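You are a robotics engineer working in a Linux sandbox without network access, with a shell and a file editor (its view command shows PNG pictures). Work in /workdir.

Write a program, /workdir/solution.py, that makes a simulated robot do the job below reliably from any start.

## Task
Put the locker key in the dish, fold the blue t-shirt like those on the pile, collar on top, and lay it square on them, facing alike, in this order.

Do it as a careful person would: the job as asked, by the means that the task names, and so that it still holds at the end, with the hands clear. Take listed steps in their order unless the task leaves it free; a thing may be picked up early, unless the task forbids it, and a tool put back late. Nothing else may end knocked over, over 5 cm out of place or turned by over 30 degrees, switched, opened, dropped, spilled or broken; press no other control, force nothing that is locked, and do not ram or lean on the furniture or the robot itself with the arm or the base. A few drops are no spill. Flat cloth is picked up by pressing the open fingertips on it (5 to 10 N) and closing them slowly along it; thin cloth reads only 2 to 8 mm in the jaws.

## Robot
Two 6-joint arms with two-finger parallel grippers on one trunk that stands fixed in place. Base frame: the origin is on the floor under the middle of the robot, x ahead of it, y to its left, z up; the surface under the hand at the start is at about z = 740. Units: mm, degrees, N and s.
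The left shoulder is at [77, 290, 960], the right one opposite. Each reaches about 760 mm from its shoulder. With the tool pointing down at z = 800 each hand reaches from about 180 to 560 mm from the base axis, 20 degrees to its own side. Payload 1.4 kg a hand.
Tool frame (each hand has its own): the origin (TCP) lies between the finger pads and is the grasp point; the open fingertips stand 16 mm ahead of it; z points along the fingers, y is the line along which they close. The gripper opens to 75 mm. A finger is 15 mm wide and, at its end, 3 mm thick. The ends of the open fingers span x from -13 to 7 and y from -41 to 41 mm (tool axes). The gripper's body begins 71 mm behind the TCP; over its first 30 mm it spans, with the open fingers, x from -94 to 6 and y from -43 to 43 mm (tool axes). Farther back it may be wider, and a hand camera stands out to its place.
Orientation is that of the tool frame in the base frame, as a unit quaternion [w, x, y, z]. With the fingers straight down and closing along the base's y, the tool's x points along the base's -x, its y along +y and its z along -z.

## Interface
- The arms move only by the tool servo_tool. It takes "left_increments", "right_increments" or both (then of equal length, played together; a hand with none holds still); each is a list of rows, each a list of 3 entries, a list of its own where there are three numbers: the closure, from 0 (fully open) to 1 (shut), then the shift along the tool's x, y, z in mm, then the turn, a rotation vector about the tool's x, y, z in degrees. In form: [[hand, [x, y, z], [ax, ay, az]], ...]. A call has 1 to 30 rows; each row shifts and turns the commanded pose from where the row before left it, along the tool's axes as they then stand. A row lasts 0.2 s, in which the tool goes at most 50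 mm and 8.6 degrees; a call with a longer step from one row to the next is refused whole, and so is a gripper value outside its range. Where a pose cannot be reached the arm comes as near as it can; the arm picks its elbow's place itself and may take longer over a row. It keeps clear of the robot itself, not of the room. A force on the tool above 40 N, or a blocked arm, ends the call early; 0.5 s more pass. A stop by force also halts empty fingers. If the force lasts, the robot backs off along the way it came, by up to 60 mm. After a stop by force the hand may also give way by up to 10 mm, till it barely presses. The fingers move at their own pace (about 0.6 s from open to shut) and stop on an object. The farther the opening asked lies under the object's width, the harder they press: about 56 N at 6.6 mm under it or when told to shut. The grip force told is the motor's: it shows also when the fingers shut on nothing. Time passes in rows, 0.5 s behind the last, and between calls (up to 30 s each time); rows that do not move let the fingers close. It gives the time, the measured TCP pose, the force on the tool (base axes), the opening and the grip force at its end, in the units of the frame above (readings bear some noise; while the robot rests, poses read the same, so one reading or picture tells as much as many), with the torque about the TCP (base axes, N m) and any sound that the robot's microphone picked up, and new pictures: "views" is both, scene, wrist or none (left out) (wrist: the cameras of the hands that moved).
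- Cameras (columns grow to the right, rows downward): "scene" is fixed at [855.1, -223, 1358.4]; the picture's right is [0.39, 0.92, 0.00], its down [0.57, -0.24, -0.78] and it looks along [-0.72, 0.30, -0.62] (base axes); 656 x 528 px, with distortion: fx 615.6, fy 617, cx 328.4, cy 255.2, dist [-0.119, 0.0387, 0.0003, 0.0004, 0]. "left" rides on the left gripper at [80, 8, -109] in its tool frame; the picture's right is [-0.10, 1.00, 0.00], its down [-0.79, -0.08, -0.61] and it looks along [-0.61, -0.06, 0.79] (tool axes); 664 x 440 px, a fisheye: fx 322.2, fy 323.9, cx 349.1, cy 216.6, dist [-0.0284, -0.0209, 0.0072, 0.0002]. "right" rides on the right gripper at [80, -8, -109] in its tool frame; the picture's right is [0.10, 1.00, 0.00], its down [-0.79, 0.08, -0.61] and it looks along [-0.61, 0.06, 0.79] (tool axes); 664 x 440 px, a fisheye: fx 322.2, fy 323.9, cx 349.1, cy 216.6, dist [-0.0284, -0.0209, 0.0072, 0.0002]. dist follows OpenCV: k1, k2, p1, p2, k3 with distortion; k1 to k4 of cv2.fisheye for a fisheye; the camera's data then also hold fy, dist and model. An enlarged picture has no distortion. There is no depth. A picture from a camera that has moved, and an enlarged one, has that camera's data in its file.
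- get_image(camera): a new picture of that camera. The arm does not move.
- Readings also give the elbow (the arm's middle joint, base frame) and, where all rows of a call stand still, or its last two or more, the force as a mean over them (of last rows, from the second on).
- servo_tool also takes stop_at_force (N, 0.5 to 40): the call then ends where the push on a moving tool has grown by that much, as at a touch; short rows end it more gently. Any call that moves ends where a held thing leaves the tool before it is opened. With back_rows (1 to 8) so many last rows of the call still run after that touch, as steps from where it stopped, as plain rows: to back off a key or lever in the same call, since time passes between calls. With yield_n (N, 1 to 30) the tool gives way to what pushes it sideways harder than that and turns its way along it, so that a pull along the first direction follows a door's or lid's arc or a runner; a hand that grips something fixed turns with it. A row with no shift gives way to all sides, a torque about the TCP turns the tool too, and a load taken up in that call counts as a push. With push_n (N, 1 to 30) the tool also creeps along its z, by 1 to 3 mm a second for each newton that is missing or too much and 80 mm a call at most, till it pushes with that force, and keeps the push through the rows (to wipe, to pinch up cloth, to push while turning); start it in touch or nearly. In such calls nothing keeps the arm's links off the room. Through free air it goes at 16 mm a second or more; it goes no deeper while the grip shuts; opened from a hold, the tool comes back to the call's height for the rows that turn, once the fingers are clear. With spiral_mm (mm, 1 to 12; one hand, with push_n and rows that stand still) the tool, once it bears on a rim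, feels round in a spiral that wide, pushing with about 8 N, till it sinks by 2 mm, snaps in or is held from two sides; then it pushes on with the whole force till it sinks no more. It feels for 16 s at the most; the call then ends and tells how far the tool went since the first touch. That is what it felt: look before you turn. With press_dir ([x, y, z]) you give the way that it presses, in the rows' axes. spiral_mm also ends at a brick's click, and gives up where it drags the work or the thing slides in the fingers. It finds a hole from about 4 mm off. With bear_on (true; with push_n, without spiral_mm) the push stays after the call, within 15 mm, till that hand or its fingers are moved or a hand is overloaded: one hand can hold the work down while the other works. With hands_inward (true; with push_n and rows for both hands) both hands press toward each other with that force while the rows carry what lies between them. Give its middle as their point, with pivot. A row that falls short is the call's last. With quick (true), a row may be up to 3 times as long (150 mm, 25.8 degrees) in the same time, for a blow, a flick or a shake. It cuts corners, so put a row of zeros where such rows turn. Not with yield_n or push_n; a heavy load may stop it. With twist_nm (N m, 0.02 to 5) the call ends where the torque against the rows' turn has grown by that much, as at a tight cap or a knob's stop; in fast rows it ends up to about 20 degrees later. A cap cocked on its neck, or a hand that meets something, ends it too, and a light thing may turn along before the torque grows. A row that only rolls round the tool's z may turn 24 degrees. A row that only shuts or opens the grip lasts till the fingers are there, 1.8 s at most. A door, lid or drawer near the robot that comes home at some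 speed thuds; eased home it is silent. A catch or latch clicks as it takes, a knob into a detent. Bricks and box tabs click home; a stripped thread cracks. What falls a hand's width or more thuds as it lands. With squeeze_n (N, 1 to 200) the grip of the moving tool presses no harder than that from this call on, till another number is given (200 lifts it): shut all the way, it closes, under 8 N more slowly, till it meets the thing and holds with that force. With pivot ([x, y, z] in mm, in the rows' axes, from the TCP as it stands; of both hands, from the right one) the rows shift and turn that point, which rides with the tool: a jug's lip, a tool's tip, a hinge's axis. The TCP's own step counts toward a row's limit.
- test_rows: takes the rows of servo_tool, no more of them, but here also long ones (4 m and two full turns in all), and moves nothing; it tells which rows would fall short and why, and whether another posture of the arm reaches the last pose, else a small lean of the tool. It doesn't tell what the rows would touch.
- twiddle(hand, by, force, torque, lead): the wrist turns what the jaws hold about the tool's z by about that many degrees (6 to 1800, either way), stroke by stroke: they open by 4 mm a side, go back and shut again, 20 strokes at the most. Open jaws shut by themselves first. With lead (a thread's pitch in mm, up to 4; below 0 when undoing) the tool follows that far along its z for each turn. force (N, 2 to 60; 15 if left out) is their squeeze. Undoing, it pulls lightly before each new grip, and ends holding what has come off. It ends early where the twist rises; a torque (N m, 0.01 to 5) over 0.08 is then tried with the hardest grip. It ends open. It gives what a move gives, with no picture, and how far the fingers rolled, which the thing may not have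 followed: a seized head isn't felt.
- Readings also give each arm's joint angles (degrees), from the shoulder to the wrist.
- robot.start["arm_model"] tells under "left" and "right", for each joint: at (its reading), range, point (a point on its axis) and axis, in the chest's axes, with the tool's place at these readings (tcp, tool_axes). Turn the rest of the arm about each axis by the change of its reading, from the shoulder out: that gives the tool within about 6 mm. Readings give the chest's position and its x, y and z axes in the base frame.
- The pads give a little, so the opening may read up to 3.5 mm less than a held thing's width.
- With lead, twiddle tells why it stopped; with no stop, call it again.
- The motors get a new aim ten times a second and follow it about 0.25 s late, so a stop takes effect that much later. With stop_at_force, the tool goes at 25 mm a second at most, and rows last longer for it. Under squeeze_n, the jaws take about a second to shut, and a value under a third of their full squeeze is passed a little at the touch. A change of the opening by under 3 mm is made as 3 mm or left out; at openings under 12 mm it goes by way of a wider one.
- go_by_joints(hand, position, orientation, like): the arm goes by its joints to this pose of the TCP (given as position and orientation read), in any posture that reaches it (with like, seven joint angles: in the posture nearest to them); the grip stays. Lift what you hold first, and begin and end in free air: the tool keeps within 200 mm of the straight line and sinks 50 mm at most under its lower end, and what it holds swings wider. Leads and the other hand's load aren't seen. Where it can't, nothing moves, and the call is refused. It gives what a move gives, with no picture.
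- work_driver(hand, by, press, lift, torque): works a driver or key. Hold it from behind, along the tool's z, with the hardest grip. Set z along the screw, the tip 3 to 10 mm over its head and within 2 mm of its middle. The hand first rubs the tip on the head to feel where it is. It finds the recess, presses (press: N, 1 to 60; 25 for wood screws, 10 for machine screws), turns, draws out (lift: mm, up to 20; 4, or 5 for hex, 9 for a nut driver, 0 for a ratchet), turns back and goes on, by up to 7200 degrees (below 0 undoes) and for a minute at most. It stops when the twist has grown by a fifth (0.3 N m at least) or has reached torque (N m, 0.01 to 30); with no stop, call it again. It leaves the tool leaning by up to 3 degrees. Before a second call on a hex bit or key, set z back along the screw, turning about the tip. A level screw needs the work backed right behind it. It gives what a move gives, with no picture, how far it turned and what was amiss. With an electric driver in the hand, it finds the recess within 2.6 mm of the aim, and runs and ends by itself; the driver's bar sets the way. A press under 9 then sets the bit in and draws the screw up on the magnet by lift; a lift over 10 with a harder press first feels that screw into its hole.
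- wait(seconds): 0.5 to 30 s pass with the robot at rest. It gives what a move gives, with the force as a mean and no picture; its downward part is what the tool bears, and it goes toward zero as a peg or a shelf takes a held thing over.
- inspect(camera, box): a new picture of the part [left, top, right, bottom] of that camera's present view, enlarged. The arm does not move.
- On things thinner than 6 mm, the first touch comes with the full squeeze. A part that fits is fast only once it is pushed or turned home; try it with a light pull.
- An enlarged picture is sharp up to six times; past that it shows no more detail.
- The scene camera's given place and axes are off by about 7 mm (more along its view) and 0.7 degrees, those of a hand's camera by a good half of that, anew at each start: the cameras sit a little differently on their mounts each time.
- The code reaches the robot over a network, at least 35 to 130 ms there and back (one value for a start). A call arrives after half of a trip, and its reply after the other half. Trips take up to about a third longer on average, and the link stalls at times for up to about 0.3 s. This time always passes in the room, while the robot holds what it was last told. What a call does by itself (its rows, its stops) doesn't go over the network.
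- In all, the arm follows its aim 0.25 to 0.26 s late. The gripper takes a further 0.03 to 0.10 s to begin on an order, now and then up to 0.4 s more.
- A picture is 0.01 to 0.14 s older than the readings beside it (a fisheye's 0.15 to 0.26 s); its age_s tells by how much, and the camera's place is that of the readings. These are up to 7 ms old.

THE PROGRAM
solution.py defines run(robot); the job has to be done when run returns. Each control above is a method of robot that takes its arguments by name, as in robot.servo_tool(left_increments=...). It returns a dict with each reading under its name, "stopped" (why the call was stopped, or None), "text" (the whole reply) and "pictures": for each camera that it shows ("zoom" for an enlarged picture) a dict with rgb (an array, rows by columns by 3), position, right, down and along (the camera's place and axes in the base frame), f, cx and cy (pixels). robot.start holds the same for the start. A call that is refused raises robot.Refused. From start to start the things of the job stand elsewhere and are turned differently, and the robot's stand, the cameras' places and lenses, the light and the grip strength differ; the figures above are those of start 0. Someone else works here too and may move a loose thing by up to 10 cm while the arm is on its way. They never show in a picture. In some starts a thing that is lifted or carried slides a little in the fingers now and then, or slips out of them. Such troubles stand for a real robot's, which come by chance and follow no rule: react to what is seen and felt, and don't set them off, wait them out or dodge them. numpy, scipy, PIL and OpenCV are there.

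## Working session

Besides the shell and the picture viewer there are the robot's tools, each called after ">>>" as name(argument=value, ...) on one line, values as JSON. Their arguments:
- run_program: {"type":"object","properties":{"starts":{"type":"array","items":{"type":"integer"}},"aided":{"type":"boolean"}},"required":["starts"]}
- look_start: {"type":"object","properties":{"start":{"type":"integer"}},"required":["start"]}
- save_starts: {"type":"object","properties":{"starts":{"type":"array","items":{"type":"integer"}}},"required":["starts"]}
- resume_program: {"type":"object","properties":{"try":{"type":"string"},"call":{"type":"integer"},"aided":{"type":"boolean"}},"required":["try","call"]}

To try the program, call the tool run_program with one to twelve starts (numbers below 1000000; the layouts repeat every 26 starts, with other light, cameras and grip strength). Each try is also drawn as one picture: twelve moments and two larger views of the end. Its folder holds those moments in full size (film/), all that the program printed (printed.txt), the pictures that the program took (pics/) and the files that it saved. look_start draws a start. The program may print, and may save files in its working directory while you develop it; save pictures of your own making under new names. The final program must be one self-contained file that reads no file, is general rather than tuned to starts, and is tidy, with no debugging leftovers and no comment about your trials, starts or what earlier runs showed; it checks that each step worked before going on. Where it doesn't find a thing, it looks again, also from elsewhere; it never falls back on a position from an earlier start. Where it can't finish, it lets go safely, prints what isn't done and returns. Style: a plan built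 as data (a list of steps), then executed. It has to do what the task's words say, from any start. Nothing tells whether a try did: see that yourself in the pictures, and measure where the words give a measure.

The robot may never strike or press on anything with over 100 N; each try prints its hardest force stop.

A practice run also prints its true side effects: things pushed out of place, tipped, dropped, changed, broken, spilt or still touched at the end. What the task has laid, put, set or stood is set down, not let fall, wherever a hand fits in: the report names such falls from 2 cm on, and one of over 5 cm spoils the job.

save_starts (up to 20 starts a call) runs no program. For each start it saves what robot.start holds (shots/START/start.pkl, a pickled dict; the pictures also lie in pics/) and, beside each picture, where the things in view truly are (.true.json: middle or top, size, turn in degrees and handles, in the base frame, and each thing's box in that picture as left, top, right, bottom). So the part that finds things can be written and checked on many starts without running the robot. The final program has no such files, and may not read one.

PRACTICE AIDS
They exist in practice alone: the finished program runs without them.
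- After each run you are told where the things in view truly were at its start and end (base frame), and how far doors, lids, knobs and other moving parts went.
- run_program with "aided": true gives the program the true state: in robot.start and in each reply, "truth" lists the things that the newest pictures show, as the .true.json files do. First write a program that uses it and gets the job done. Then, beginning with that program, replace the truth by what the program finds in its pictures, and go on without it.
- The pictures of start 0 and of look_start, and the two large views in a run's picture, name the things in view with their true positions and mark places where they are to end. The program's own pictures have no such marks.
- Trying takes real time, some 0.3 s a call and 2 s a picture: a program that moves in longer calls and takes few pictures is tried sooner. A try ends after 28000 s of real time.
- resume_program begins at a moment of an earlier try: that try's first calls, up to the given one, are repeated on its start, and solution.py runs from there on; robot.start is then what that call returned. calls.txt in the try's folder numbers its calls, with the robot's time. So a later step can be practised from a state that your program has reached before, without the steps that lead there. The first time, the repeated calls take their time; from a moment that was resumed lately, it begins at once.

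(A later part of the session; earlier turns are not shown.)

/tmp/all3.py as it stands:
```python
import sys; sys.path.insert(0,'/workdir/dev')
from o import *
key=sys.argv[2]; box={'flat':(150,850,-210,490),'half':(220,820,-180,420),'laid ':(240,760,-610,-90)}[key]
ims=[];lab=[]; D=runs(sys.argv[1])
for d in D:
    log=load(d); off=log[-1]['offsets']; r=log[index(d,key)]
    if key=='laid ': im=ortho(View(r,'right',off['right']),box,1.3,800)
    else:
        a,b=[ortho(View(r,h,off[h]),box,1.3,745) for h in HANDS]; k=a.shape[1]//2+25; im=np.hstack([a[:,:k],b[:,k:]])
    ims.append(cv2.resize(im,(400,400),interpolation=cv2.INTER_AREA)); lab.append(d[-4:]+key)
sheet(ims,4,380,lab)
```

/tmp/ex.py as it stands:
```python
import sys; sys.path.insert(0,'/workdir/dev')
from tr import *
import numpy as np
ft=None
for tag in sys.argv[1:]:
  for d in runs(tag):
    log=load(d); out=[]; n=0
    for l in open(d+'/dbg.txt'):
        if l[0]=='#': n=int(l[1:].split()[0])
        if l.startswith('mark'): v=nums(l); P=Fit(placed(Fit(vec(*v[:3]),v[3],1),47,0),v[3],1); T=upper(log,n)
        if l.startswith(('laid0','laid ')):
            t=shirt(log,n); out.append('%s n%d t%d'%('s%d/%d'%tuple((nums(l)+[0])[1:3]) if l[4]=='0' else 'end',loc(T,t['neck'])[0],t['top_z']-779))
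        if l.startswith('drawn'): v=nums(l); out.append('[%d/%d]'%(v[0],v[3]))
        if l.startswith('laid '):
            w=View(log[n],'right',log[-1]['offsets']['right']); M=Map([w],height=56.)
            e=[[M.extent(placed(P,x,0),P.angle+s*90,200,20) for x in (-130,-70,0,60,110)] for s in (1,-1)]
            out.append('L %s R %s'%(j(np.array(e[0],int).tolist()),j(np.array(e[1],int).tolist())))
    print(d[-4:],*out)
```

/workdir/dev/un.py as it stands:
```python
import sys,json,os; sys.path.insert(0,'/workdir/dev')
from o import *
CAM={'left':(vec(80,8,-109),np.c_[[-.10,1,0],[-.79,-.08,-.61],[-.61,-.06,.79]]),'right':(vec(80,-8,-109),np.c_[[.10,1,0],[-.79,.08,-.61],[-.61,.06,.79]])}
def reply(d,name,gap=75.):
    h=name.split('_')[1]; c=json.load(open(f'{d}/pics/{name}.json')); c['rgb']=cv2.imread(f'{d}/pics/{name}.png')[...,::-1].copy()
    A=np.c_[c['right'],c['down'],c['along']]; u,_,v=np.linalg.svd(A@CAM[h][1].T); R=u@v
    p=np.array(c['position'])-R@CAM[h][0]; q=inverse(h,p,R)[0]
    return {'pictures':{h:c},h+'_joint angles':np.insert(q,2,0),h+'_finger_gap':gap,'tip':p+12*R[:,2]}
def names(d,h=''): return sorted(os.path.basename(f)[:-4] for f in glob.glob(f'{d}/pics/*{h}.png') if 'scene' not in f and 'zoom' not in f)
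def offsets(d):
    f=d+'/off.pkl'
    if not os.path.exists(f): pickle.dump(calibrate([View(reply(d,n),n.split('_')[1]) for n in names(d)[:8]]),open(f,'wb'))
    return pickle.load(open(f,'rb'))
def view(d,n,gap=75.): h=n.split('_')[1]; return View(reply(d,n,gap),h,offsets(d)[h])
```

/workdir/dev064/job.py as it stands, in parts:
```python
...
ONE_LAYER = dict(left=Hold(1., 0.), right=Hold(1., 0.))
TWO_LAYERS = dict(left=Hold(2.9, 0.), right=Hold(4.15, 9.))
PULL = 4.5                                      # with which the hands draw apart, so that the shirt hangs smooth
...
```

>>> run_program(starts=[1400,1401,1402,1403,1404,1405,1406,1407], aided=true)

```text
start 1400: the program ran to its end; ended at 297 s after 95 calls; force stops 0; side effects: crew pile was pushed out of place; picture: runs/067_start1400/film.png
truly, at the start (base frame, mm): locker key middle [291.0, -192.0, 748.0], turned 66.0 degrees; dish top [380.0, 447.0, 744.0], turned -77.0 degrees; blue t-shirt middle [467.0, 16.0, 755.0], its own corners (two of the hem, then the upper outer ends) [[648.0, 304.0, 742.0], [287.0, 276.0, 742.0], [372.0, 12.0, 741.0], [561.0, 31.0, 741.0]], the middle of its top edge [453.0, -71.0, 772.0], 39% lying open; dish middle [380.0, 447.0, 752.0], turned -77.0 degrees
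truly, at the end (base frame, mm): locker key middle [376.0, 484.0, 752.0], turned 159.0 degrees; dish top [378.0, 484.0, 744.0], turned -78.0 degrees; blue t-shirt middle [503.0, -347.0, 791.0], its own corners (two of the hem, then the upper outer ends) [[607.0, -487.0, 781.0], [473.0, -482.0, 780.0], [538.0, -387.0, 786.0], [481.0, -392.0, 780.0]], the middle of its top edge [581.0, -510.0, 785.0], 29% lying open
Done.

start 1401: the program ran to its end; ended at 354 s after 116 calls; force stops 0; side effects: crew pile was pushed out of place; picture: runs/067_start1401/film.png
truly, at the start (base frame, mm): locker key middle [374.0, -274.0, 748.0], turned 87.0 degrees; dish top [371.0, 250.0, 744.0], turned -88.0 degrees; blue t-shirt middle [517.0, -84.0, 755.0], its own corners (two of the hem, then the upper outer ends) [[698.0, 204.0, 742.0], [337.0, 176.0, 742.0], [422.0, -88.0, 741.0], [611.0, -69.0, 741.0]], the middle of its top edge [503.0, -171.0, 772.0], 39% lying open; dish middle [371.0, 250.0, 752.0], turned -88.0 degrees
truly, at the end (base frame, mm): locker key middle [375.0, 475.0, 752.0], turned 140.0 degrees; dish top [373.0, 477.0, 744.0], turned -88.0 degrees; blue t-shirt middle [491.0, -354.0, 794.0], its own corners (two of the hem, then the upper outer ends) [[632.0, -463.0, 781.0], [504.0, -449.0, 781.0], [533.0, -374.0, 793.0], [517.0, -361.0, 780.0]], the middle of its top edge [567.0, -506.0, 781.0], 28% lying open
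Done.

start 1402: the program ran to its end; ended at 283 s after 98 calls; force stops 0; side effects: crew pile was pushed out of place; picture: runs/067_start1402/film.png
truly, at the start (base frame, mm): locker key middle [328.0, -306.0, 748.0], turned 100.0 degrees; dish top [479.0, 326.0, 744.0], turned -75.0 degrees; blue t-shirt middle [467.0, -84.0, 755.0], its own corners (two of the hem, then the upper outer ends) [[648.0, 204.0, 742.0], [287.0, 176.0, 742.0], [372.0, -88.0, 741.0], [561.0, -69.0, 741.0]], the middle of its top edge [453.0, -171.0, 772.0], 39% lying open; dish middle [479.0, 326.0, 752.0], turned -75.0 degrees; folded blue t-shirt middle [542.0, -533.0, 769.0], turned -82.0 degrees
truly, at the end (base frame, mm): locker key middle [481.0, 483.0, 752.0], turned -134.0 degrees; dish top [481.0, 480.0, 744.0], turned -75.0 degrees; blue t-shirt middle [498.0, -365.0, 793.0], its own corners (two of the hem, then the upper outer ends) [[623.0, -477.0, 781.0], [475.0, -486.0, 781.0], [548.0, -393.0, 785.0], [493.0, -433.0, 780.0]], the middle of its top edge [576.0, -501.0, 781.0], 28% lying open
Done.

start 1403: the program ran to its end; ended at 343 s after 115 calls; force stops 0; side effects: crew pile was pushed out of place; picture: runs/067_start1403/film.png
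truly, at the start (base frame, mm): locker key middle [364.0, -252.0, 748.0], turned 86.0 degrees; dish top [462.0, 310.0, 744.0], turned -61.0 degrees; blue t-shirt middle [517.0, -84.0, 755.0], its own corners (two of the hem, then the upper outer ends) [[698.0, 204.0, 742.0], [337.0, 176.0, 742.0], [422.0, -88.0, 741.0], [611.0, -69.0, 741.0]], the middle of its top edge [503.0, -171.0, 772.0], 39% lying open; dish middle [462.0, 310.0, 752.0], turned -61.0 degrees; folded blue t-shirt middle [523.0, -555.0, 769.0], turned -93.0 degrees
truly, at the end (base frame, mm): locker key middle [458.0, 490.0, 752.0], turned 151.0 degrees; dish top [463.0, 492.0, 744.0], turned -60.0 degrees; blue t-shirt middle [488.0, -360.0, 791.0], its own corners (two of the hem, then the upper outer ends) [[543.0, -460.0, 785.0], [462.0, -501.0, 781.0], [527.0, -369.0, 790.0], [500.0, -454.0, 780.0]], the middle of its top edge [533.0, -508.0, 781.0], 29% lying open
Done.

start 1404: the program ran to its end; ended at 317 s after 101 calls; force stops 0; side effects: crew pile was pushed out of place; picture: runs/067_start1404/film.png
truly, at the start (base frame, mm): locker key middle [303.0, -184.0, 748.0], turned 86.0 degrees; dish top [340.0, 257.0, 744.0], turned -86.0 degrees; blue t-shirt middle [467.0, -84.0, 755.0], its own corners (two of the hem, then the upper outer ends) [[648.0, 204.0, 742.0], [287.0, 176.0, 742.0], [372.0, -88.0, 741.0], [561.0, -69.0, 741.0]], the middle of its top edge [453.0, -171.0, 772.0], 39% lying open; dish middle [340.0, 257.0, 752.0], turned -86.0 degrees
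truly, at the end (base frame, mm): locker key middle [336.0, 490.0, 752.0], turned 143.0 degrees; dish top [341.0, 484.0, 744.0], turned -86.0 degrees; blue t-shirt middle [516.0, -354.0, 789.0], its own corners (two of the hem, then the upper outer ends) [[605.0, -466.0, 781.0], [459.0, -499.0, 786.0], [553.0, -398.0, 785.0], [520.0, -405.0, 780.0]], the middle of its top edge [543.0, -532.0, 781.0], 31% lying open
Done.

start 1405: the program ran to its end; ended at 267 s after 88 calls; force stops 0; side effects: crew pile was pushed out of place; picture: runs/067_start1405/film.png
truly, at the start (base frame, mm): locker key middle [396.0, -120.0, 748.0], turned 91.0 degrees; dish top [476.0, 432.0, 744.0], turned -119.0 degrees; blue t-shirt middle [567.0, 16.0, 755.0], its own corners (two of the hem, then the upper outer ends) [[748.0, 304.0, 742.0], [387.0, 276.0, 742.0], [472.0, 12.0, 741.0], [661.0, 31.0, 741.0]], the middle of its top edge [553.0, -71.0, 772.0], 39% lying open; dish middle [476.0, 432.0, 752.0], turned -119.0 degrees; folded blue t-shirt middle [557.0, -435.0, 769.0], turned -92.0 degrees; folded blue t-shirt middle [574.0, -445.0, 749.0], turned -94.0 degrees
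truly, at the end (base frame, mm): locker key middle [463.0, 478.0, 752.0], turned 164.0 degrees; dish top [468.0, 483.0, 744.0], turned -120.0 degrees; blue t-shirt middle [486.0, -347.0, 792.0], its own corners (two of the hem, then the upper outer ends) [[617.0, -449.0, 781.0], [480.0, -473.0, 784.0], [521.0, -357.0, 784.0], [503.0, -434.0, 780.0]], the middle of its top edge [549.0, -501.0, 781.0], 30% lying open
Done.

start 1406: the program ran to its end; ended at 291 s after 95 calls; force stops 0; side effects: crew pile was pushed out of place; picture: runs/067_start1406/film.png
truly, at the start (base frame, mm): locker key middle [317.0, -45.0, 748.0], turned 85.0 degrees; dish top [401.0, 455.0, 744.0], turned -107.0 degrees; blue t-shirt middle [467.0, 66.0, 755.0], its own corners (two of the hem, then the upper outer ends) [[648.0, 354.0, 742.0], [287.0, 326.0, 742.0], [372.0, 62.0, 741.0], [561.0, 81.0, 741.0]], the middle of its top edge [453.0, -21.0, 772.0], 39% lying open; dish middle [401.0, 455.0, 752.0], turned -107.0 degrees
truly, at the end (base frame, mm): locker key middle [399.0, 483.0, 752.0], turned 168.0 degrees; dish top [399.0, 483.0, 744.0], turned -109.0 degrees; blue t-shirt middle [484.0, -342.0, 792.0], its own corners (two of the hem, then the upper outer ends) [[592.0, -462.0, 781.0], [496.0, -456.0, 781.0], [525.0, -361.0, 789.0], [483.0, -393.0, 780.0]], the middle of its top edge [556.0, -507.0, 781.0], 29% lying open
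Done.

start 1407: the program ran to its end; ended at 287 s after 93 calls; force stops 0; side effects: crew pile was pushed out of place; picture: runs/067_start1407/film.png
truly, at the start (base frame, mm): locker key middle [339.0, -194.0, 748.0], turned 101.0 degrees; dish top [479.0, 390.0, 744.0], turned -88.0 degrees; blue t-shirt middle [467.0, 16.0, 755.0], its own corners (two of the hem, then the upper outer ends) [[648.0, 304.0, 742.0], [287.0, 276.0, 742.0], [372.0, 12.0, 741.0], [561.0, 31.0, 741.0]], the middle of its top edge [453.0, -71.0, 772.0], 39% lying open; dish middle [479.0, 390.0, 752.0], turned -88.0 degrees
truly, at the end (base frame, mm): locker key middle [475.0, 473.0, 752.0], turned 174.0 degrees; dish top [479.0, 477.0, 744.0], turned -90.0 degrees; blue t-shirt middle [510.0, -366.0, 792.0], its own corners (two of the hem, then the upper outer ends) [[540.0, -483.0, 781.0], [448.0, -553.0, 784.0], [518.0, -400.0, 797.0], [494.0, -432.0, 780.0]], the middle of its top edge [574.0, -520.0, 782.0], 28% lying open
Done.
```

```bash
cd /workdir; for d in runs/067_*; do echo "$d $(sed -n '/== fold_onto_pile/,/== smooth/p' $d/dbg.txt | grep -E '^(gaps|g30|g550|lay |TROUBLE)' | cut -c1-22 | tr '\n' '|')"; done; python3 /tmp/ah2.py 067; python3 dev/tr.py 067 f | grep 'laid '; python3 /tmp/ex.py 067; python3 /tmp/all3.py 067 'laid '
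```

```text
runs/067_start1400 gaps [3.0, 8.1]|g30 3.0 5.3|gaps [6.2]|g30 3.0 6.2|g550 3.0 5.5|lay 0 15.6|lay 1 -10.799999999999|
runs/067_start1401 gaps [3.1, 7.9]|g30 3.1 7.5|gaps [6.8]|g30 2.9 6.6|g550 2.9 6.6|lay 0 31.2|lay 1 12.0|
runs/067_start1402 gaps [2.8, 8.4]|gaps [4.2, 8.1]|g30 4.2 7.8|gaps [6.7]|g30 4.2 6.7|g550 3.9 6.4|lay 0 3.59999999999999|
runs/067_start1403 gaps [2.3, 9.0]|gaps [2.3, 9.0]|gaps [3.9, 9.0]|g30 3.7 5.8|gaps [7.1]|g30 3.7 6.9|g550 3.5 6.9|lay 0 -6.0|
runs/067_start1404 gaps [5.9, 6.2]|g30 3.9 6.2|gaps [6.4]|g30 3.9 6.4|g550 3.6 6.2|lay 0 -20.4|lay 1 -3.5999999999999|
runs/067_start1405 gaps [5.0, 5.9]|g30 4.6 5.8|gaps [7.0]|g30 3.2 6.9|g550 3.0 6.7|lay 0 7.19999999999999|
runs/067_start1406 gaps [2.1, 5.7]|gaps [5.9, 5.7]|g30 3.4 5.7|gaps [6.3]|g30 3.4 6.1|g550 3.1 6.1|lay 0 4.8|
runs/067_start1407 gaps [2.2, 7.9]|gaps [2.5, 7.7]|gaps [3.8, 7.7]|g30 3.8 7.6|gaps [6.7]|g30 3.8 6.3|g550 3.6 6.3|lay 0 10.7999999999999|
067t1401 dL  -11 dR  -29 hem 197,145,-196 box -113,-135 back 138 ahead 114 margin 30 in 16 g 3.1,7.9 6.8 [6.6] shear 24 neck 150,2
067t1400 dL   -7 dR  -41 hem 198,173,-235 box -114,-140 back 134 ahead 122 margin 51 in 16 g 3.0,8.1 6.2 [5.3] shear 6 neck 160,2
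067t1404 dL    9 dR    2 hem 156,142,-202 box -143,-132 back 133 ahead 122 margin 19 in 0 g 5.9,6.2 6.4 [5.0] shear 14 neck 163,-28
067t1407 dL   13 dR  -22 hem 140,197,-156 box -130,-116 back 114 ahead 151 margin 45 in -9 g 2.2,7.9 2.5,7.7 3.8,7.7 6.7 [6.1] shear -16 neck 159,-19
067t1406 dL   14 dR  -17 hem 163,147,-180 box -133,-123 back 139 ahead 111 margin 35 in 5 g 2.1,5.7 5.9,5.7 6.3 [5.0] shear 11 neck 158,-11
067t1402 dL   29 dR  -31 hem 156,147,-237 box -137,-147 back 147 ahead 105 margin 41 in 16 g 2.8,8.4 4.2,8.1 6.7 [6.4] shear 24 neck 139,-5
067t1405 dL   37 dR    7 hem 149,129,-214 box -140,-147 back 135 ahead 119 margin 9 in -8 g 5.0,5.9 7.0 [6.7] shear 33 neck 154,-27
067t1403 dL   52 dR  -39 hem 84,178,-175 box -176,-128 back 136 ahead 117 margin 60 in -9 g 2.3,9.0 2.3,9.0 3.9,9.0 7.1 [6.7] shear 11 neck 125,-22
1400 laid -171,141 -177,-134 136,-130 152,134 | neck 160,2,45 | top 44 hem 149,90
1401 laid -151,146 -176,-134 137,-126 132,154 | neck 153,-1,41 | top 49 hem 145,74
1402 laid -167,130 -191,-131 129,-133 159,138 | neck 139,-5,41 | top 43 hem 143,74
1403 laid -171,143 -183,-140 137,-134 161,124 | neck 134,-22,41 | top 43 hem 94,98
1404 laid -154,181 -168,-140 175,-103 166,143 | neck 163,-28,41 | top 49 hem 123,102
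1405 laid -157,146 -190,-123 148,-125 169,141 | neck 154,-27,41 | top 48 hem 144,94
1406 laid -166,132 -177,-145 137,-130 146,135 | neck 159,-11,41 | top 41 hem 135,87
1407 laid -168,117 -152,-150 144,-139 157,124 | neck 159,-19,42 | top 48 hem 111,133
1400 s16/167 n149 t47 [23/27] s2/167 n160 t44 end n160 t44 L 147,149,147,143,140 R 147,148,150,145,138
1401 s24/167 n124 t55 [31/36] s19/167 n150 t49 [13/24] end n153 t49 L 149,148,141,141,142 R 141,147,0,145,140
1402 s-9/167 n139 t43 end n139 t43 L 134,136,137,133,129 R 81,115,166,162,160
1403 s16/167 n107 t50 [12/27] s10/167 n125 t43 [11/19] end n134 t43 L 145,145,141,134,129 R 147,150,150,147,143
1404 s6/166 n155 t50 [11/15] s0/166 n163 t49 end n163 t49 L 164,161,162,156,151 R 152,148,2,144,141
1405 s-4/167 n154 t48 end n154 t48 L 152,152,147,145,142 R 160,160,6,143,135
1406 s21/167 n141 t41 [23/33] s6/167 n158 t41 [4/15] end n159 t41 L 140,144,142,139,135 R 147,149,149,143,135
1407 s-19/147 n159 t48 end n159 t48 L 129,136,135,131,126 R 147,154,157,158,154
```

View /workdir/view/s.png

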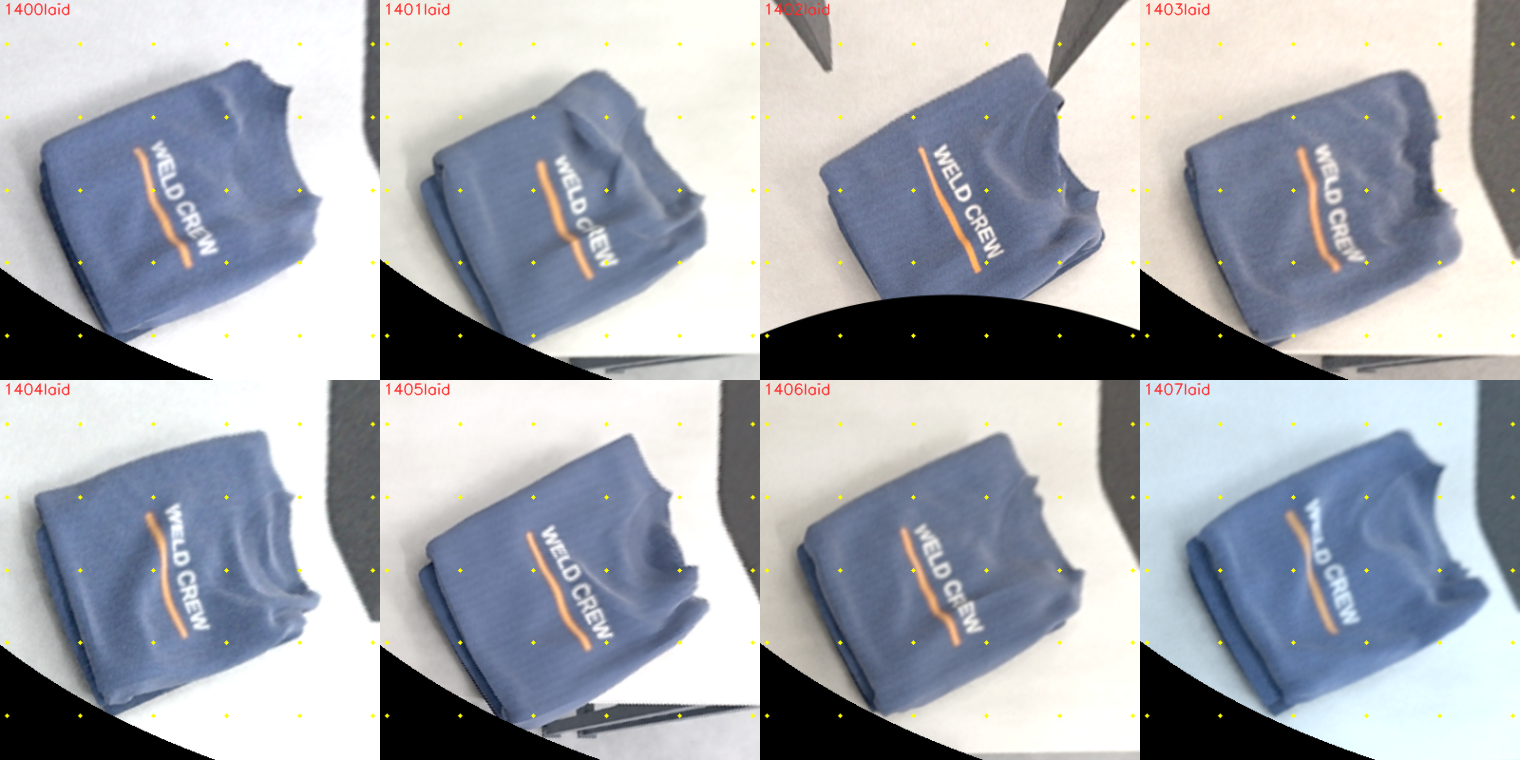

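```bash
cd /workdir; cp dev/job.py /tmp/job_tug.py; cp dev064/job.py dev/job.py; sed -i 's/right=Hold(4.15, 9.))/right=Hold(4.55, 9.))/' dev/job.py; bash dev/final.sh; diff solution.py final_064.py; awk 'length>120' solution.py; grep -n "dbg\|DEV\|truth\|open(" solution.py; cp solution.py final_068.py; sed -n 420,640p solution.py
```

```text
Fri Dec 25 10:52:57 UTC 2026
789c789
< TWO_LAYERS = dict(left=Hold(2.9, 0.), right=Hold(4.55, 9.))
---
> TWO_LAYERS = dict(left=Hold(2.9, 0.), right=Hold(4.15, 9.))


def blobs(mask):
    """The connected parts of a mask, the largest first."""
    _, labels, stats, _ = cv2.connectedComponentsWithStats(mask.astype('u1'))
    return [labels == k + 1 for k in np.argsort(-stats[1:, cv2.CC_STAT_AREA])[:8]]


def knob_pixel(view):
    """Where the key's red knob is in the picture, or None."""
    c = view.colours()
    red = (c[..., 0] > 1.9 * c[..., 1]) & (c[..., 0] > 1.9 * c[..., 2]) & (c[..., 1] < 1.35 * c[..., 2]) \
        & (c[..., 0] > .2) & (view.free > 0)
    for blob in blobs(cv2.morphologyEx(red.astype('u1'), cv2.MORPH_CLOSE, np.ones((5, 5)))):
        hull = cv2.convexHull(cv2.findNonZero(blob.astype('u1')))
        m = cv2.moments(hull)
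        if m['m00'] < 40 or not view.free[cv2.dilate(blob.astype('u1'), np.ones((5, 5))) > 0].all():
            continue
        pixel = vec(m['m10'], m['m01']) / m['m00']
        width = 2 * np.sqrt(m['m00'] / np.pi) * norm(view.ground(pixel, TABLE + 12)[0] - view.at) / view.lens[0][0, 0]
        if 22 < width < 46:
            return pixel


Fit = namedtuple('Fit', 'at angle score')


class Map:
    """A top view of one kind of thing, by the nearest camera: 1 where it is, -1 where it is not, 0 where none sees."""
    BOX, PITCH = (120, 980, -860, 780), 2.

    def __init__(self, views, kind=View.cloth, height=3., solid=False):
        points = grid(self.BOX, self.PITCH, TABLE + height)
        self.points, self.value = points, np.zeros(points.shape[:2], 'f4')
        nearest = np.full(self.value.shape, np.inf)
        for w in views:
            distance = np.linalg.norm(points - w.at, axis=2)
            seen = (w.sample(w.free.astype('f4'), points) > .99) & (distance < nearest)
            mask = kind(w).astype('f4')
            value = w.sample(mask, points)
            if solid:       # the sides of a block show beside its top; its foot tells them apart
                value = np.minimum(value, w.sample(mask, points - height * Z))
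            self.value[seen], nearest[seen] = 2 * value[seen] - 1, distance[seen]

    def cell(self, p):
        return np.stack([self.BOX[3] - p[..., 1], self.BOX[1] - p[..., 0]], -1) / self.PITCH

    def extent(self, start, angle, limit, width=16.):
        """How far the thing reaches from a point along a heading."""
        steps = np.arange(0, limit, 1.)
        points = start + steps[:, None, None] * toward(angle) + span(0, width / 2)[:, None] * toward(angle + 90)
        value = cv2.remap(self.value, *np.moveaxis(self.cell(points), 2, 0).astype('f4'), cv2.INTER_LINEAR).mean(1)
        return steps[np.argmax(np.cumsum(np.where(value > 0, .5, 1) * value))]

    def fit(self, outline, near, radius, angles, band=9):
        """Where, and how turned, a piece of outline (the thing on its left) fits best; the score is 1 at most."""
        line = np.vstack([np.linspace(a, b, int(norm(np.subtract(b, a))) + 1) for a, b in zip(outline, outline[1:])])
        inward = np.gradient(line, axis=0) @ [[0, 1], [-1, 0]]
        inward /= np.linalg.norm(inward, axis=1, keepdims=True) + 1e-9
        depth = np.arange(-band + .5, band)
        probes = np.pad((line + depth[:, None, None] * inward).reshape(-1, 2), ((0, 0), (0, 1)))
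        weight = np.repeat(np.sign(depth), len(line)) / len(probes)
        k, r = int(np.linalg.norm(probes, axis=1).max() / self.PITCH) + 2, int(radius / self.PITCH)
        u, v = np.rint(self.cell(near)).astype(int)
        patch = cv2.warpAffine(self.value, vec([1, 0, k + r - u], [0, 1, k + r - v]), (2 * (k + r) + 1,) * 2)
        best = Fit(level(near), 0., -1.)
        for angle in angles:
            kernel = np.zeros((2 * k + 1,) * 2, 'f4')
            np.add.at(kernel, tuple(np.rint(k - (probes @ rot(Z, angle).T)[:, :2] / self.PITCH).astype(int).T), weight)
            _, score, _, (du, dv) = cv2.minMaxLoc(cv2.matchTemplate(patch, kernel, cv2.TM_CCORR))
            if score > best.score:
                best = Fit(vec(self.BOX[1] - (v + dv - r) * self.PITCH, self.BOX[3] - (u + du - r) * self.PITCH, TABLE),
                           float(angle), score)
        return best


def placed(fit, x, y):
    """The point (x, y) of a fitted thing, on the table."""
    return fit.at + x * toward(fit.angle) + y * toward(fit.angle + 90)


def rectangle(length, width):
    return [(length / 2 * i, width / 2 * j) for i, j in ((1, 1), (-1, 1), (-1, -1), (1, -1), (1, 1))]


def span(middle, half, step=2.):
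    return middle + np.arange(-half, half + .01, step)


# ---------------------------------------------------------------- finding the joints' offsets
OFFSET_SPREAD = vec(.35, .35, .35, 2.5, 2.5, 2.5)   # by which the joints' readings are off all the time
JOINT_PLAY = vec(.1, .1, .1, .5, .4, 1.)            # and from picture to picture


def features(view):
    """Marks in the top view of a picture: their places, descriptions and rays."""
    u, v = view.pixels(grid((150, 950, -800, 700), 1.5, TABLE + 15))
    grey = (255 * np.clip(view.colours().mean(2) / 1.15, 0, 1) ** .6).astype('u1')
    usable = cv2.erode(cv2.remap(view.free, u, v, cv2.INTER_NEAREST), np.ones((13, 13)))
    points, marks = cv2.SIFT_create(1200, contrastThreshold=.008).detectAndCompute(
        cv2.remap(grey, u, v, cv2.INTER_LINEAR), usable)
    p = np.array([k.pt for k in points], 'f4').reshape(-1, 2)
    if len(p) < 8:
        return None
    return p, marks, view.rays(np.hstack([cv2.remap(m, p[:, :1], p[:, 1:], cv2.INTER_LINEAR) for m in (u, v)]))


def matches(views):
    """For each mark that two pictures share: the numbers of the pictures and its ray in each."""
    found, pairs = [features(w) for w in views], []
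    for a, b in itertools.combinations(range(len(views)), 2):
        if found[a] is None or found[b] is None:
            continue
        (pa, ma, ra), (pb, mb, rb) = found[a], found[b]
        ij = [(m.queryIdx, m.trainIdx) for m, n in cv2.BFMatcher().knnMatch(ma, mb, k=2)
              if m.distance < .8 * n.distance and norm(pa[m.queryIdx] - pb[m.trainIdx]) < 90]
        if len(ij) >= 8:
            i, j = np.array(ij).T
            good = cv2.estimateAffine2D(pa[i], pb[j], ransacReprojThreshold=20.)[1]
            if good is not None and good.sum() >= 6:
                pairs += [(a, b, ra[m], rb[n]) for m, n in np.array(ij)[good[:, 0] > 0][:100]]
    return pairs


def calibrate(views):
    """The joint offsets of both arms with which the pictures agree about the things on the table."""
    pairs = matches(views)
    if len(pairs) < 40:
        raise Trouble('the pictures have too little in common')
    ia, ib, ra, rb = (np.array(c) for c in zip(*pairs))
    band = vec(TABLE - 10, TABLE + 75)

    def errors(x):
        x = x.reshape(-1, 6)
        for w, play in zip(views, x[2:]):
            w.place(x[HANDS.index(w.hand)] * OFFSET_SPREAD + play * JOINT_PLAY)
        axes, at = np.array([w.axes for w in views]), np.array([w.at for w in views])
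        a, b = np.einsum('nij,nj->ni', axes[ia], ra), np.einsum('nij,nj->ni', axes[ib], rb)
        d, ab = at[ib] - at[ia], (a * b).sum(1)
        far, near = ((at[ia, 2, None] - band) / np.maximum(-a[:, 2:], .05)).T
        t = np.clip(((d * a).sum(1) - ab * (d * b).sum(1)) / np.maximum(1 - ab * ab, 1e-6), near, far)
        seen = a * t[:, None] - d
        return 320 * (seen / np.linalg.norm(seen, axis=1, keepdims=True) - b)

    x = np.zeros(6 * (2 + len(views)))
    for soft in (30, 20, 10, 5, 3, 2, 1.5, 1.5):
        e = errors(x)
        weight = 1 / (1 + (e * e).sum(1, keepdims=True) / soft ** 2) / max(1.5, soft / 4)
        J = np.array([((errors(x + 1e-3 * d) - e) * weight).ravel() * 1e3 for d in np.eye(len(x))]).T
        x = x - np.linalg.solve(J.T @ J + np.eye(len(x)), J.T @ (e * weight).ravel() + x)
    errors(x)
    return {h: x[6 * i:6 * i + 6] * OFFSET_SPREAD for i, h in enumerate(HANDS)}


# ---------------------------------------------------------------- outlines (x toward the collar, y to the left)
NEAR_HEM_CORNER = [(0, 80), (0, 0), (80, 0)]
FAR_HEM_CORNER = [(45, 0), (0, 0), (0, -140)]
HALF_NECKLINE = [(0, 0), (2, 45), (8, 60), (18, 69), (8, 78), (0, 100)]
NECKLINE = [(x, -y) for x, y in HALF_NECKLINE[:0:-1]] + HALF_NECKLINE
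LENGTH, WIDTH = 352., 272.              # of a folded shirt
MIDDLE_TO_NECK = 167.
HALF_BODY = 245.                        # of the shirt laid flat
STRIPE_TO_MIDDLE, STRIPE_TO_NECK, STRIPE_TO_WAIST, STRIPE_TO_HEM = 47., 198., 135., 440.
REAR_INSET, FORE_INSET = 134., 130.     # from the shirt's middle line to where it is held for a side fold
DISH = rectangle(110, 110)


def table_edge(views):
    """The x of the table's near edge."""
    points = grid((140, 420, -300, 300), 2., TABLE)
    rises = []
    for w in views:
        shade = np.where(w.sample(w.free, points) > 0, w.sample(w.colours().min(2), points), np.nan)
        rises.append(np.clip(shade[:-4] - shade[4:], -.15, .15))
    return points[2 + np.argmax(np.nansum(np.hstack(rises), 1)), 0, 0]


def find_dish(views):
    return Map(views, View.dark, 14.).fit(DISH, vec(440, 350, 0), 290, span(0, 45, 6))


def free_spot(views, front):
    """A bare place on the table that both hands reach."""
    cloth = Map(views)
    room = cv2.distanceTransform((cloth.value < 0).astype('u1'), cv2.DIST_L2, 3) * cloth.PITCH
    free = cloth.points[(room > 52) & (cloth.points[..., 0] > front + 42) & (cloth.points[..., 1] < 100)]
    if not len(free):
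        raise Trouble('there is no bare place to pass the key')
    return level(free[np.argmin(np.linalg.norm(free - vec(60, 300, TABLE), axis=1))])


def find_key(views):
    """The middle of the key's knob, from one picture or more, or None."""
    seen = [(w, p) for w, p in ((w, knob_pixel(w)) for w in views) if p is not None]
    if not seen:
        return None
    guesses = [np.array([w.ground(p, TABLE + h)[0] for w, p in seen]) for h in np.arange(12, 80, 2.)]
    return min(guesses, key=lambda g: g.std(0).sum() + .08 * g[0, 2]).mean(0)


def blade_heading(view, knob):
    """The way that the key's blade points: the darkest grey spoke round the knob."""
    angles = np.arange(0, 360, 5.)
    ring = np.array([[knob - 6 * Z + r * toward(a) for r in range(26, 38, 2)] for a in angles])
    shade = np.where(view.sample(view.cloth().astype('u1') | ~view.free & 1, ring) > 0, 1,
                     view.sample(view.colours().max(2), ring)).mean(1)
    return angles[np.argmax(np.minimum(np.roll(shade, 4), np.roll(shade, -4)) - shade)]


def find_stripe(views, near, angle, height=4., shortest=140.):
    """The middle of the stripe on a shirt's chest, the way to the collar and, as its score, its length; or None."""
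    top = Map(views, View.stripe, height)
    mask = (top.value > 0) & (np.linalg.norm(top.points - level(near), axis=2) < 260)
    parts = blobs(cv2.dilate(mask.astype('u1'), np.ones((15, 15))))
    points = top.points[parts[0] & mask] if parts else []
    if len(points) < 60:
        return None
    along = np.linalg.svd(points - points.mean(0), full_matrices=False)[2][0]
    ends = np.percentile((points - points.mean(0)) @ along, [1, 99])
    if np.ptp(ends) < shortest:
        return None
```

>>> run_program(starts=[1408,1409,1410,1411,1412,1413,1414,1415,1416,1417,1426,1427])

```text
start 1408: the program ran to its end; ended at 364 s after 135 calls; force stops 0; side effects: none; picture: runs/068_start1408/film.png
truly, at the start (base frame, mm): locker key middle [389.0, -299.0, 748.0], turned 89.0 degrees; dish top [459.0, 266.0, 744.0], turned -112.0 degrees; blue t-shirt middle [517.0, -84.0, 755.0], its own corners (two of the hem, then the upper outer ends) [[698.0, 204.0, 742.0], [337.0, 176.0, 742.0], [422.0, -88.0, 741.0], [611.0, -69.0, 741.0]], the middle of its top edge [503.0, -171.0, 772.0], 39% lying open; dish middle [459.0, 266.0, 752.0], turned -112.0 degrees; folded blue t-shirt middle [548.0, -534.0, 769.0], turned -84.0 degrees
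truly, at the end (base frame, mm): locker key middle [458.0, 270.0, 752.0], turned 140.0 degrees; dish top [460.0, 272.0, 744.0], turned -109.0 degrees; blue t-shirt middle [524.0, -535.0, 792.0], its own corners (two of the hem, then the upper outer ends) [[681.0, -518.0, 781.0], [635.0, -587.0, 781.0], [578.0, -494.0, 789.0], [595.0, -578.0, 780.0]], the middle of its top edge [697.0, -548.0, 781.0], 28% lying open
Done.

start 1409: the program ran to its end; ended at 394 s after 147 calls; force stops 0; side effects: none; picture: runs/068_start1409/film.png
truly, at the start (base frame, mm): locker key middle [374.0, -308.0, 748.0], turned 45.0 degrees; dish top [470.0, 252.0, 744.0], turned -90.0 degrees; blue t-shirt middle [517.0, -84.0, 755.0], its own corners (two of the hem, then the upper outer ends) [[698.0, 204.0, 742.0], [337.0, 176.0, 742.0], [422.0, -88.0, 741.0], [611.0, -69.0, 741.0]], the middle of its top edge [503.0, -171.0, 772.0], 39% lying open; dish middle [470.0, 252.0, 752.0], turned -90.0 degrees
truly, at the end (base frame, mm): locker key middle [476.0, 252.0, 752.0], turned 131.0 degrees; dish top [476.0, 253.0, 744.0], turned -90.0 degrees; blue t-shirt middle [514.0, -518.0, 792.0], its own corners (two of the hem, then the upper outer ends) [[653.0, -525.0, 781.0], [617.0, -616.0, 781.0], [572.0, -497.0, 791.0], [571.0, -570.0, 780.0]], the middle of its top edge [692.0, -533.0, 786.0], 28% lying open
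Done.

start 1410: the program ran to its end; ended at 333 s after 125 calls; force stops 0; side effects: none; picture: runs/068_start1410/film.png
truly, at the start (base frame, mm): locker key middle [361.0, -160.0, 748.0], turned 70.0 degrees; dish top [474.0, 393.0, 744.0], turned -54.0 degrees; blue t-shirt middle [517.0, 16.0, 755.0], its own corners (two of the hem, then the upper outer ends) [[698.0, 304.0, 742.0], [337.0, 276.0, 742.0], [422.0, 12.0, 741.0], [611.0, 31.0, 741.0]], the middle of its top edge [503.0, -71.0, 772.0], 39% lying open; dish middle [474.0, 393.0, 752.0], turned -54.0 degrees
truly, at the end (base frame, mm): locker key middle [478.0, 393.0, 752.0], turned 146.0 degrees; dish top [477.0, 396.0, 744.0], turned -54.0 degrees; blue t-shirt middle [608.0, -402.0, 791.0], its own corners (two of the hem, then the upper outer ends) [[786.0, -361.0, 781.0], [728.0, -459.0, 781.0], [639.0, -370.0, 792.0], [652.0, -437.0, 780.0]], the middle of its top edge [779.0, -427.0, 783.0], 29% lying open
Done.

start 1411: the program ran to its end; ended at 489 s after 184 calls; force stops 0; side effects: none; picture: runs/068_start1411/film.png
truly, at the start (base frame, mm): locker key middle [302.0, -99.0, 748.0], turned 104.0 degrees; dish top [357.0, 350.0, 744.0], turned -92.0 degrees; blue t-shirt middle [467.0, 16.0, 755.0], its own corners (two of the hem, then the upper outer ends) [[648.0, 304.0, 742.0], [287.0, 276.0, 742.0], [372.0, 12.0, 741.0], [561.0, 31.0, 741.0]], the middle of its top edge [453.0, -71.0, 772.0], 39% lying open; dish middle [357.0, 350.0, 752.0], turned -92.0 degrees; folded blue t-shirt middle [491.0, -405.0, 769.0], turned -86.0 degrees
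truly, at the end (base frame, mm): locker key middle [359.0, 344.0, 752.0], turned 173.0 degrees; dish top [358.0, 349.0, 744.0], turned -92.0 degrees; blue t-shirt middle [491.0, -408.0, 791.0], its own corners (two of the hem, then the upper outer ends) [[631.0, -396.0, 781.0], [624.0, -501.0, 781.0], [547.0, -381.0, 793.0], [544.0, -448.0, 783.0]], the middle of its top edge [669.0, -398.0, 781.0], 29% lying open
Done.

start 1412: the program ran to its end; ended at 391 s after 147 calls; force stops 0; side effects: none; picture: runs/068_start1412/film.png
truly, at the start (base frame, mm): locker key middle [373.0, -114.0, 748.0], turned 94.0 degrees; dish top [476.0, 399.0, 744.0], turned -116.0 degrees; blue t-shirt middle [517.0, 16.0, 755.0], its own corners (two of the hem, then the upper outer ends) [[698.0, 304.0, 742.0], [337.0, 276.0, 742.0], [422.0, 12.0, 741.0], [611.0, 31.0, 741.0]], the middle of its top edge [503.0, -71.0, 772.0], 39% lying open; folded blue t-shirt middle [537.0, -429.0, 769.0], turned -88.0 degrees; folded blue t-shirt middle [555.0, -435.0, 749.0], turned -91.0 degrees; dish middle [476.0, 399.0, 752.0], turned -116.0 degrees
truly, at the end (base frame, mm): locker key middle [476.0, 412.0, 752.0], turned 162.0 degrees; dish top [476.0, 408.0, 744.0], turned -115.0 degrees; blue t-shirt middle [514.0, -413.0, 791.0], its own corners (two of the hem, then the upper outer ends) [[673.0, -374.0, 781.0], [633.0, -502.0, 781.0], [539.0, -370.0, 788.0], [563.0, -437.0, 780.0]], the middle of its top edge [697.0, -440.0, 781.0], 29% lying open
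Done.

start 1413: the program ran to its end; ended at 383 s after 145 calls; force stops 0; side effects: none; picture: runs/068_start1413/film.png
truly, at the start (base frame, mm): locker key middle [435.0, -188.0, 748.0], turned 86.0 degrees; dish top [456.0, 374.0, 744.0], turned -128.0 degrees; blue t-shirt middle [567.0, 16.0, 755.0], its own corners (two of the hem, then the upper outer ends) [[748.0, 304.0, 742.0], [387.0, 276.0, 742.0], [472.0, 12.0, 741.0], [661.0, 31.0, 741.0]], the middle of its top edge [553.0, -71.0, 772.0], 39% lying open; folded blue t-shirt middle [566.0, -418.0, 769.0], turned -80.0 degrees; folded blue t-shirt middle [582.0, -414.0, 749.0], turned -83.0 degrees; dish middle [456.0, 374.0, 752.0], turned -128.0 degrees
truly, at the end (base frame, mm): locker key middle [451.0, 372.0, 752.0], turned 154.0 degrees; dish top [453.0, 375.0, 744.0], turned -130.0 degrees; blue t-shirt middle [526.0, -422.0, 791.0], its own corners (two of the hem, then the upper outer ends) [[672.0, -390.0, 781.0], [662.0, -504.0, 781.0], [558.0, -391.0, 790.0], [582.0, -464.0, 780.0]], the middle of its top edge [710.0, -436.0, 781.0], 29% lying open
Done.

start 1414: the program ran to its end; ended at 358 s after 134 calls; force stops 0; side effects: none; picture: runs/068_start1414/film.png
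truly, at the start (base frame, mm): locker key middle [404.0, -329.0, 748.0], turned 101.0 degrees; dish top [443.0, 231.0, 744.0], turned -91.0 degrees; blue t-shirt middle [517.0, -134.0, 755.0], its own corners (two of the hem, then the upper outer ends) [[698.0, 154.0, 742.0], [337.0, 126.0, 742.0], [422.0, -138.0, 741.0], [611.0, -119.0, 741.0]], the middle of its top edge [503.0, -221.0, 772.0], 39% lying open; dish middle [443.0, 231.0, 752.0], turned -91.0 degrees; folded blue t-shirt middle [556.0, -585.0, 769.0], turned -98.0 degrees; folded blue t-shirt middle [570.0, -596.0, 749.0], turned -101.0 degrees
truly, at the end (base frame, mm): locker key middle [456.0, 217.0, 752.0], turned -100.0 degrees; dish top [447.0, 233.0, 744.0], turned -90.0 degrees; blue t-shirt middle [538.0, -574.0, 790.0], its own corners (two of the hem, then the upper outer ends) [[684.0, -581.0, 781.0], [640.0, -660.0, 781.0], [575.0, -560.0, 785.0], [591.0, -625.0, 780.0]], the middle of its top edge [708.0, -611.0, 784.0], 29% lying open
Done.

start 1415: the program ran to its end; ended at 411 s after 153 calls; force stops 0; side effects: none; picture: runs/068_start1415/film.png
truly, at the start (base frame, mm): locker key middle [320.0, -144.0, 748.0], turned 106.0 degrees; dish top [393.0, 340.0, 744.0], turned -109.0 degrees; blue t-shirt middle [467.0, -34.0, 755.0], its own corners (two of the hem, then the upper outer ends) [[648.0, 254.0, 742.0], [287.0, 226.0, 742.0], [372.0, -38.0, 741.0], [561.0, -19.0, 741.0]], the middle of its top edge [453.0, -121.0, 772.0], 39% lying open; dish middle [393.0, 340.0, 752.0], turned -109.0 degrees
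truly, at the end (base frame, mm): locker key middle [383.0, 346.0, 752.0], turned 170.0 degrees; dish top [390.0, 347.0, 744.0], turned -110.0 degrees; blue t-shirt middle [511.0, -509.0, 790.0], its own corners (two of the hem, then the upper outer ends) [[632.0, -484.0, 781.0], [644.0, -561.0, 781.0], [539.0, -480.0, 789.0], [594.0, -539.0, 780.0]], the middle of its top edge [699.0, -492.0, 781.0], 30% lying open
Done.

start 1416: the program ran to its end; ended at 440 s after 162 calls; force stops 0; side effects: none; picture: runs/068_start1416/film.png
truly, at the start (base frame, mm): locker key middle [392.0, -179.0, 748.0], turned 34.0 degrees; dish top [454.0, 433.0, 744.0], turned -121.0 degrees; blue t-shirt middle [517.0, 16.0, 755.0], its own corners (two of the hem, then the upper outer ends) [[698.0, 304.0, 742.0], [337.0, 276.0, 742.0], [422.0, 12.0, 741.0], [611.0, 31.0, 741.0]], the middle of its top edge [503.0, -71.0, 772.0], 39% lying open; folded blue t-shirt middle [514.0, -426.0, 769.0], turned -82.0 degrees; folded blue t-shirt middle [530.0, -423.0, 749.0], turned -84.0 degrees; dish middle [454.0, 433.0, 752.0], turned -121.0 degrees
truly, at the end (base frame, mm): locker key middle [449.0, 446.0, 752.0], turned 150.0 degrees; dish top [454.0, 443.0, 744.0], turned -124.0 degrees; blue t-shirt middle [495.0, -418.0, 791.0], its own corners (two of the hem, then the upper outer ends) [[647.0, -384.0, 781.0], [639.0, -478.0, 781.0], [516.0, -377.0, 789.0], [544.0, -458.0, 780.0]], the middle of its top edge [674.0, -402.0, 781.0], 28% lying open
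Done.

start 1417: the program ran to its end; ended at 379 s after 143 calls; force stops 0; side effects: none; picture: runs/068_start1417/film.png
truly, at the start (base frame, mm): locker key middle [300.0, -273.0, 748.0], turned 57.0 degrees; dish top [384.0, 335.0, 744.0], turned -73.0 degrees; blue t-shirt middle [467.0, -34.0, 755.0], its own corners (two of the hem, then the upper outer ends) [[648.0, 254.0, 742.0], [287.0, 226.0, 742.0], [372.0, -38.0, 741.0], [561.0, -19.0, 741.0]], the middle of its top edge [453.0, -121.0, 772.0], 39% lying open; dish middle [384.0, 335.0, 752.0], turned -73.0 degrees
truly, at the end (base frame, mm): locker key middle [390.0, 353.0, 752.0], turned 154.0 degrees; dish top [388.0, 349.0, 744.0], turned -72.0 degrees; blue t-shirt middle [558.0, -504.0, 791.0], its own corners (two of the hem, then the upper outer ends) [[717.0, -447.0, 781.0], [654.0, -568.0, 790.0], [614.0, -478.0, 784.0], [613.0, -542.0, 780.0]], the middle of its top edge [743.0, -509.0, 781.0], 30% lying open
Done.

start 1426: the program ran to its end; ended at 485 s after 193 calls; force stops 1, the hardest at 40 N; side effects: none; picture: runs/068_start1426/film.png
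truly, at the start (base frame, mm): locker key middle [291.0, -192.0, 748.0], turned 66.0 degrees; dish top [380.0, 447.0, 744.0], turned -77.0 degrees; blue t-shirt middle [467.0, 16.0, 755.0], its own corners (two of the hem, then the upper outer ends) [[648.0, 304.0, 742.0], [287.0, 276.0, 742.0], [372.0, 12.0, 741.0], [561.0, 31.0, 741.0]], the middle of its top edge [453.0, -71.0, 772.0], 39% lying open; dish middle [380.0, 447.0, 752.0], turned -77.0 degrees; folded blue t-shirt middle [472.0, -413.0, 769.0], turned -95.0 degrees
truly, at the end (base frame, mm): locker key middle [379.0, 456.0, 752.0], turned 177.0 degrees; dish top [381.0, 456.0, 744.0], turned -78.0 degrees; blue t-shirt middle [441.0, -412.0, 791.0], its own corners (two of the hem, then the upper outer ends) [[587.0, -403.0, 781.0], [556.0, -515.0, 781.0], [480.0, -383.0, 796.0], [499.0, -442.0, 780.0]], the middle of its top edge [617.0, -463.0, 781.0], 30% lying open
Done.

start 1427: the program ran to its end; ended at 398 s after 148 calls; force stops 0; side effects: none; picture: runs/068_start1427/film.png
truly, at the start (base frame, mm): locker key middle [374.0, -274.0, 748.0], turned 87.0 degrees; dish top [371.0, 250.0, 744.0], turned -88.0 degrees; blue t-shirt middle [517.0, -84.0, 755.0], its own corners (two of the hem, then the upper outer ends) [[698.0, 204.0, 742.0], [337.0, 176.0, 742.0], [422.0, -88.0, 741.0], [611.0, -69.0, 741.0]], the middle of its top edge [503.0, -171.0, 772.0], 39% lying open; dish middle [371.0, 250.0, 752.0], turned -88.0 degrees
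truly, at the end (base frame, mm): locker key middle [376.0, 273.0, 752.0], turned 135.0 degrees; dish top [375.0, 264.0, 744.0], turned -90.0 degrees; blue t-shirt middle [548.0, -543.0, 792.0], its own corners (two of the hem, then the upper outer ends) [[686.0, -518.0, 781.0], [678.0, -609.0, 781.0], [588.0, -503.0, 791.0], [599.0, -573.0, 780.0]], the middle of its top edge [725.0, -533.0, 781.0], 28% lying open
Done.
```

```bash
cd /workdir; python3 dev/judge.py 068
```

```text
1408 pile [-239 -151  172  200] laid [-176 -151  218  150] at56 [-188 -147  189  140] stripe [ 9. -4.] -5.7
1409 pile [-239 -148  173  200] laid [-178 -149  195  145] at56 [-189 -145  167  136] stripe [ 4. -0.] -7.2
1410 pile [-239 -139  169  200] laid [-176 -148  209  166] at56 [-187 -146  181  154] stripe [-2. -1.] -3.5
1411 pile [-239 -138  166  200] laid [-176 -151  189  153] at56 [-186 -148  162  142] stripe [ 4. -1.] -3.5
1412 pile [-239 -139  168  200] laid [-174 -146  184  163] at56 [-186 -144  157  151] stripe [-7. -8.] -1.7
1413 pile [-239 -139  168  200] laid [-175 -153  190  152] at56 [-186 -151  162  140] stripe [-2. -3.] -1.8
1414 pile [-239 -144  168  200] laid [-176 -153  188  161] at56 [-187 -149  160  150] stripe [1. 6.] -2.4
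1415 pile [-239 -143  163  200] laid [-173 -153  188  156] at56 [-184 -150  161  145] stripe [6. 5.] -5.3
1416 pile [-239 -142  166  200] laid [-177 -141  189  160] at56 [-188 -140  162  148] stripe [3. 2.] -6.7
1417 pile [-239 -144  169  200] laid [-176 -150  189  156] at56 [-187 -147  162  145] stripe [ 7. -6.] -1.0
1426 pile [-239 -144  171  200] laid [-179 -151  184  166] at56 [-190 -149  157  154] stripe [ -3. -15.] -0.8
1427 pile [-239 -161  164  200] laid [-174 -161  184  150] at56 [-186 -157  156  141] stripe [12. -4.] -2.4
```

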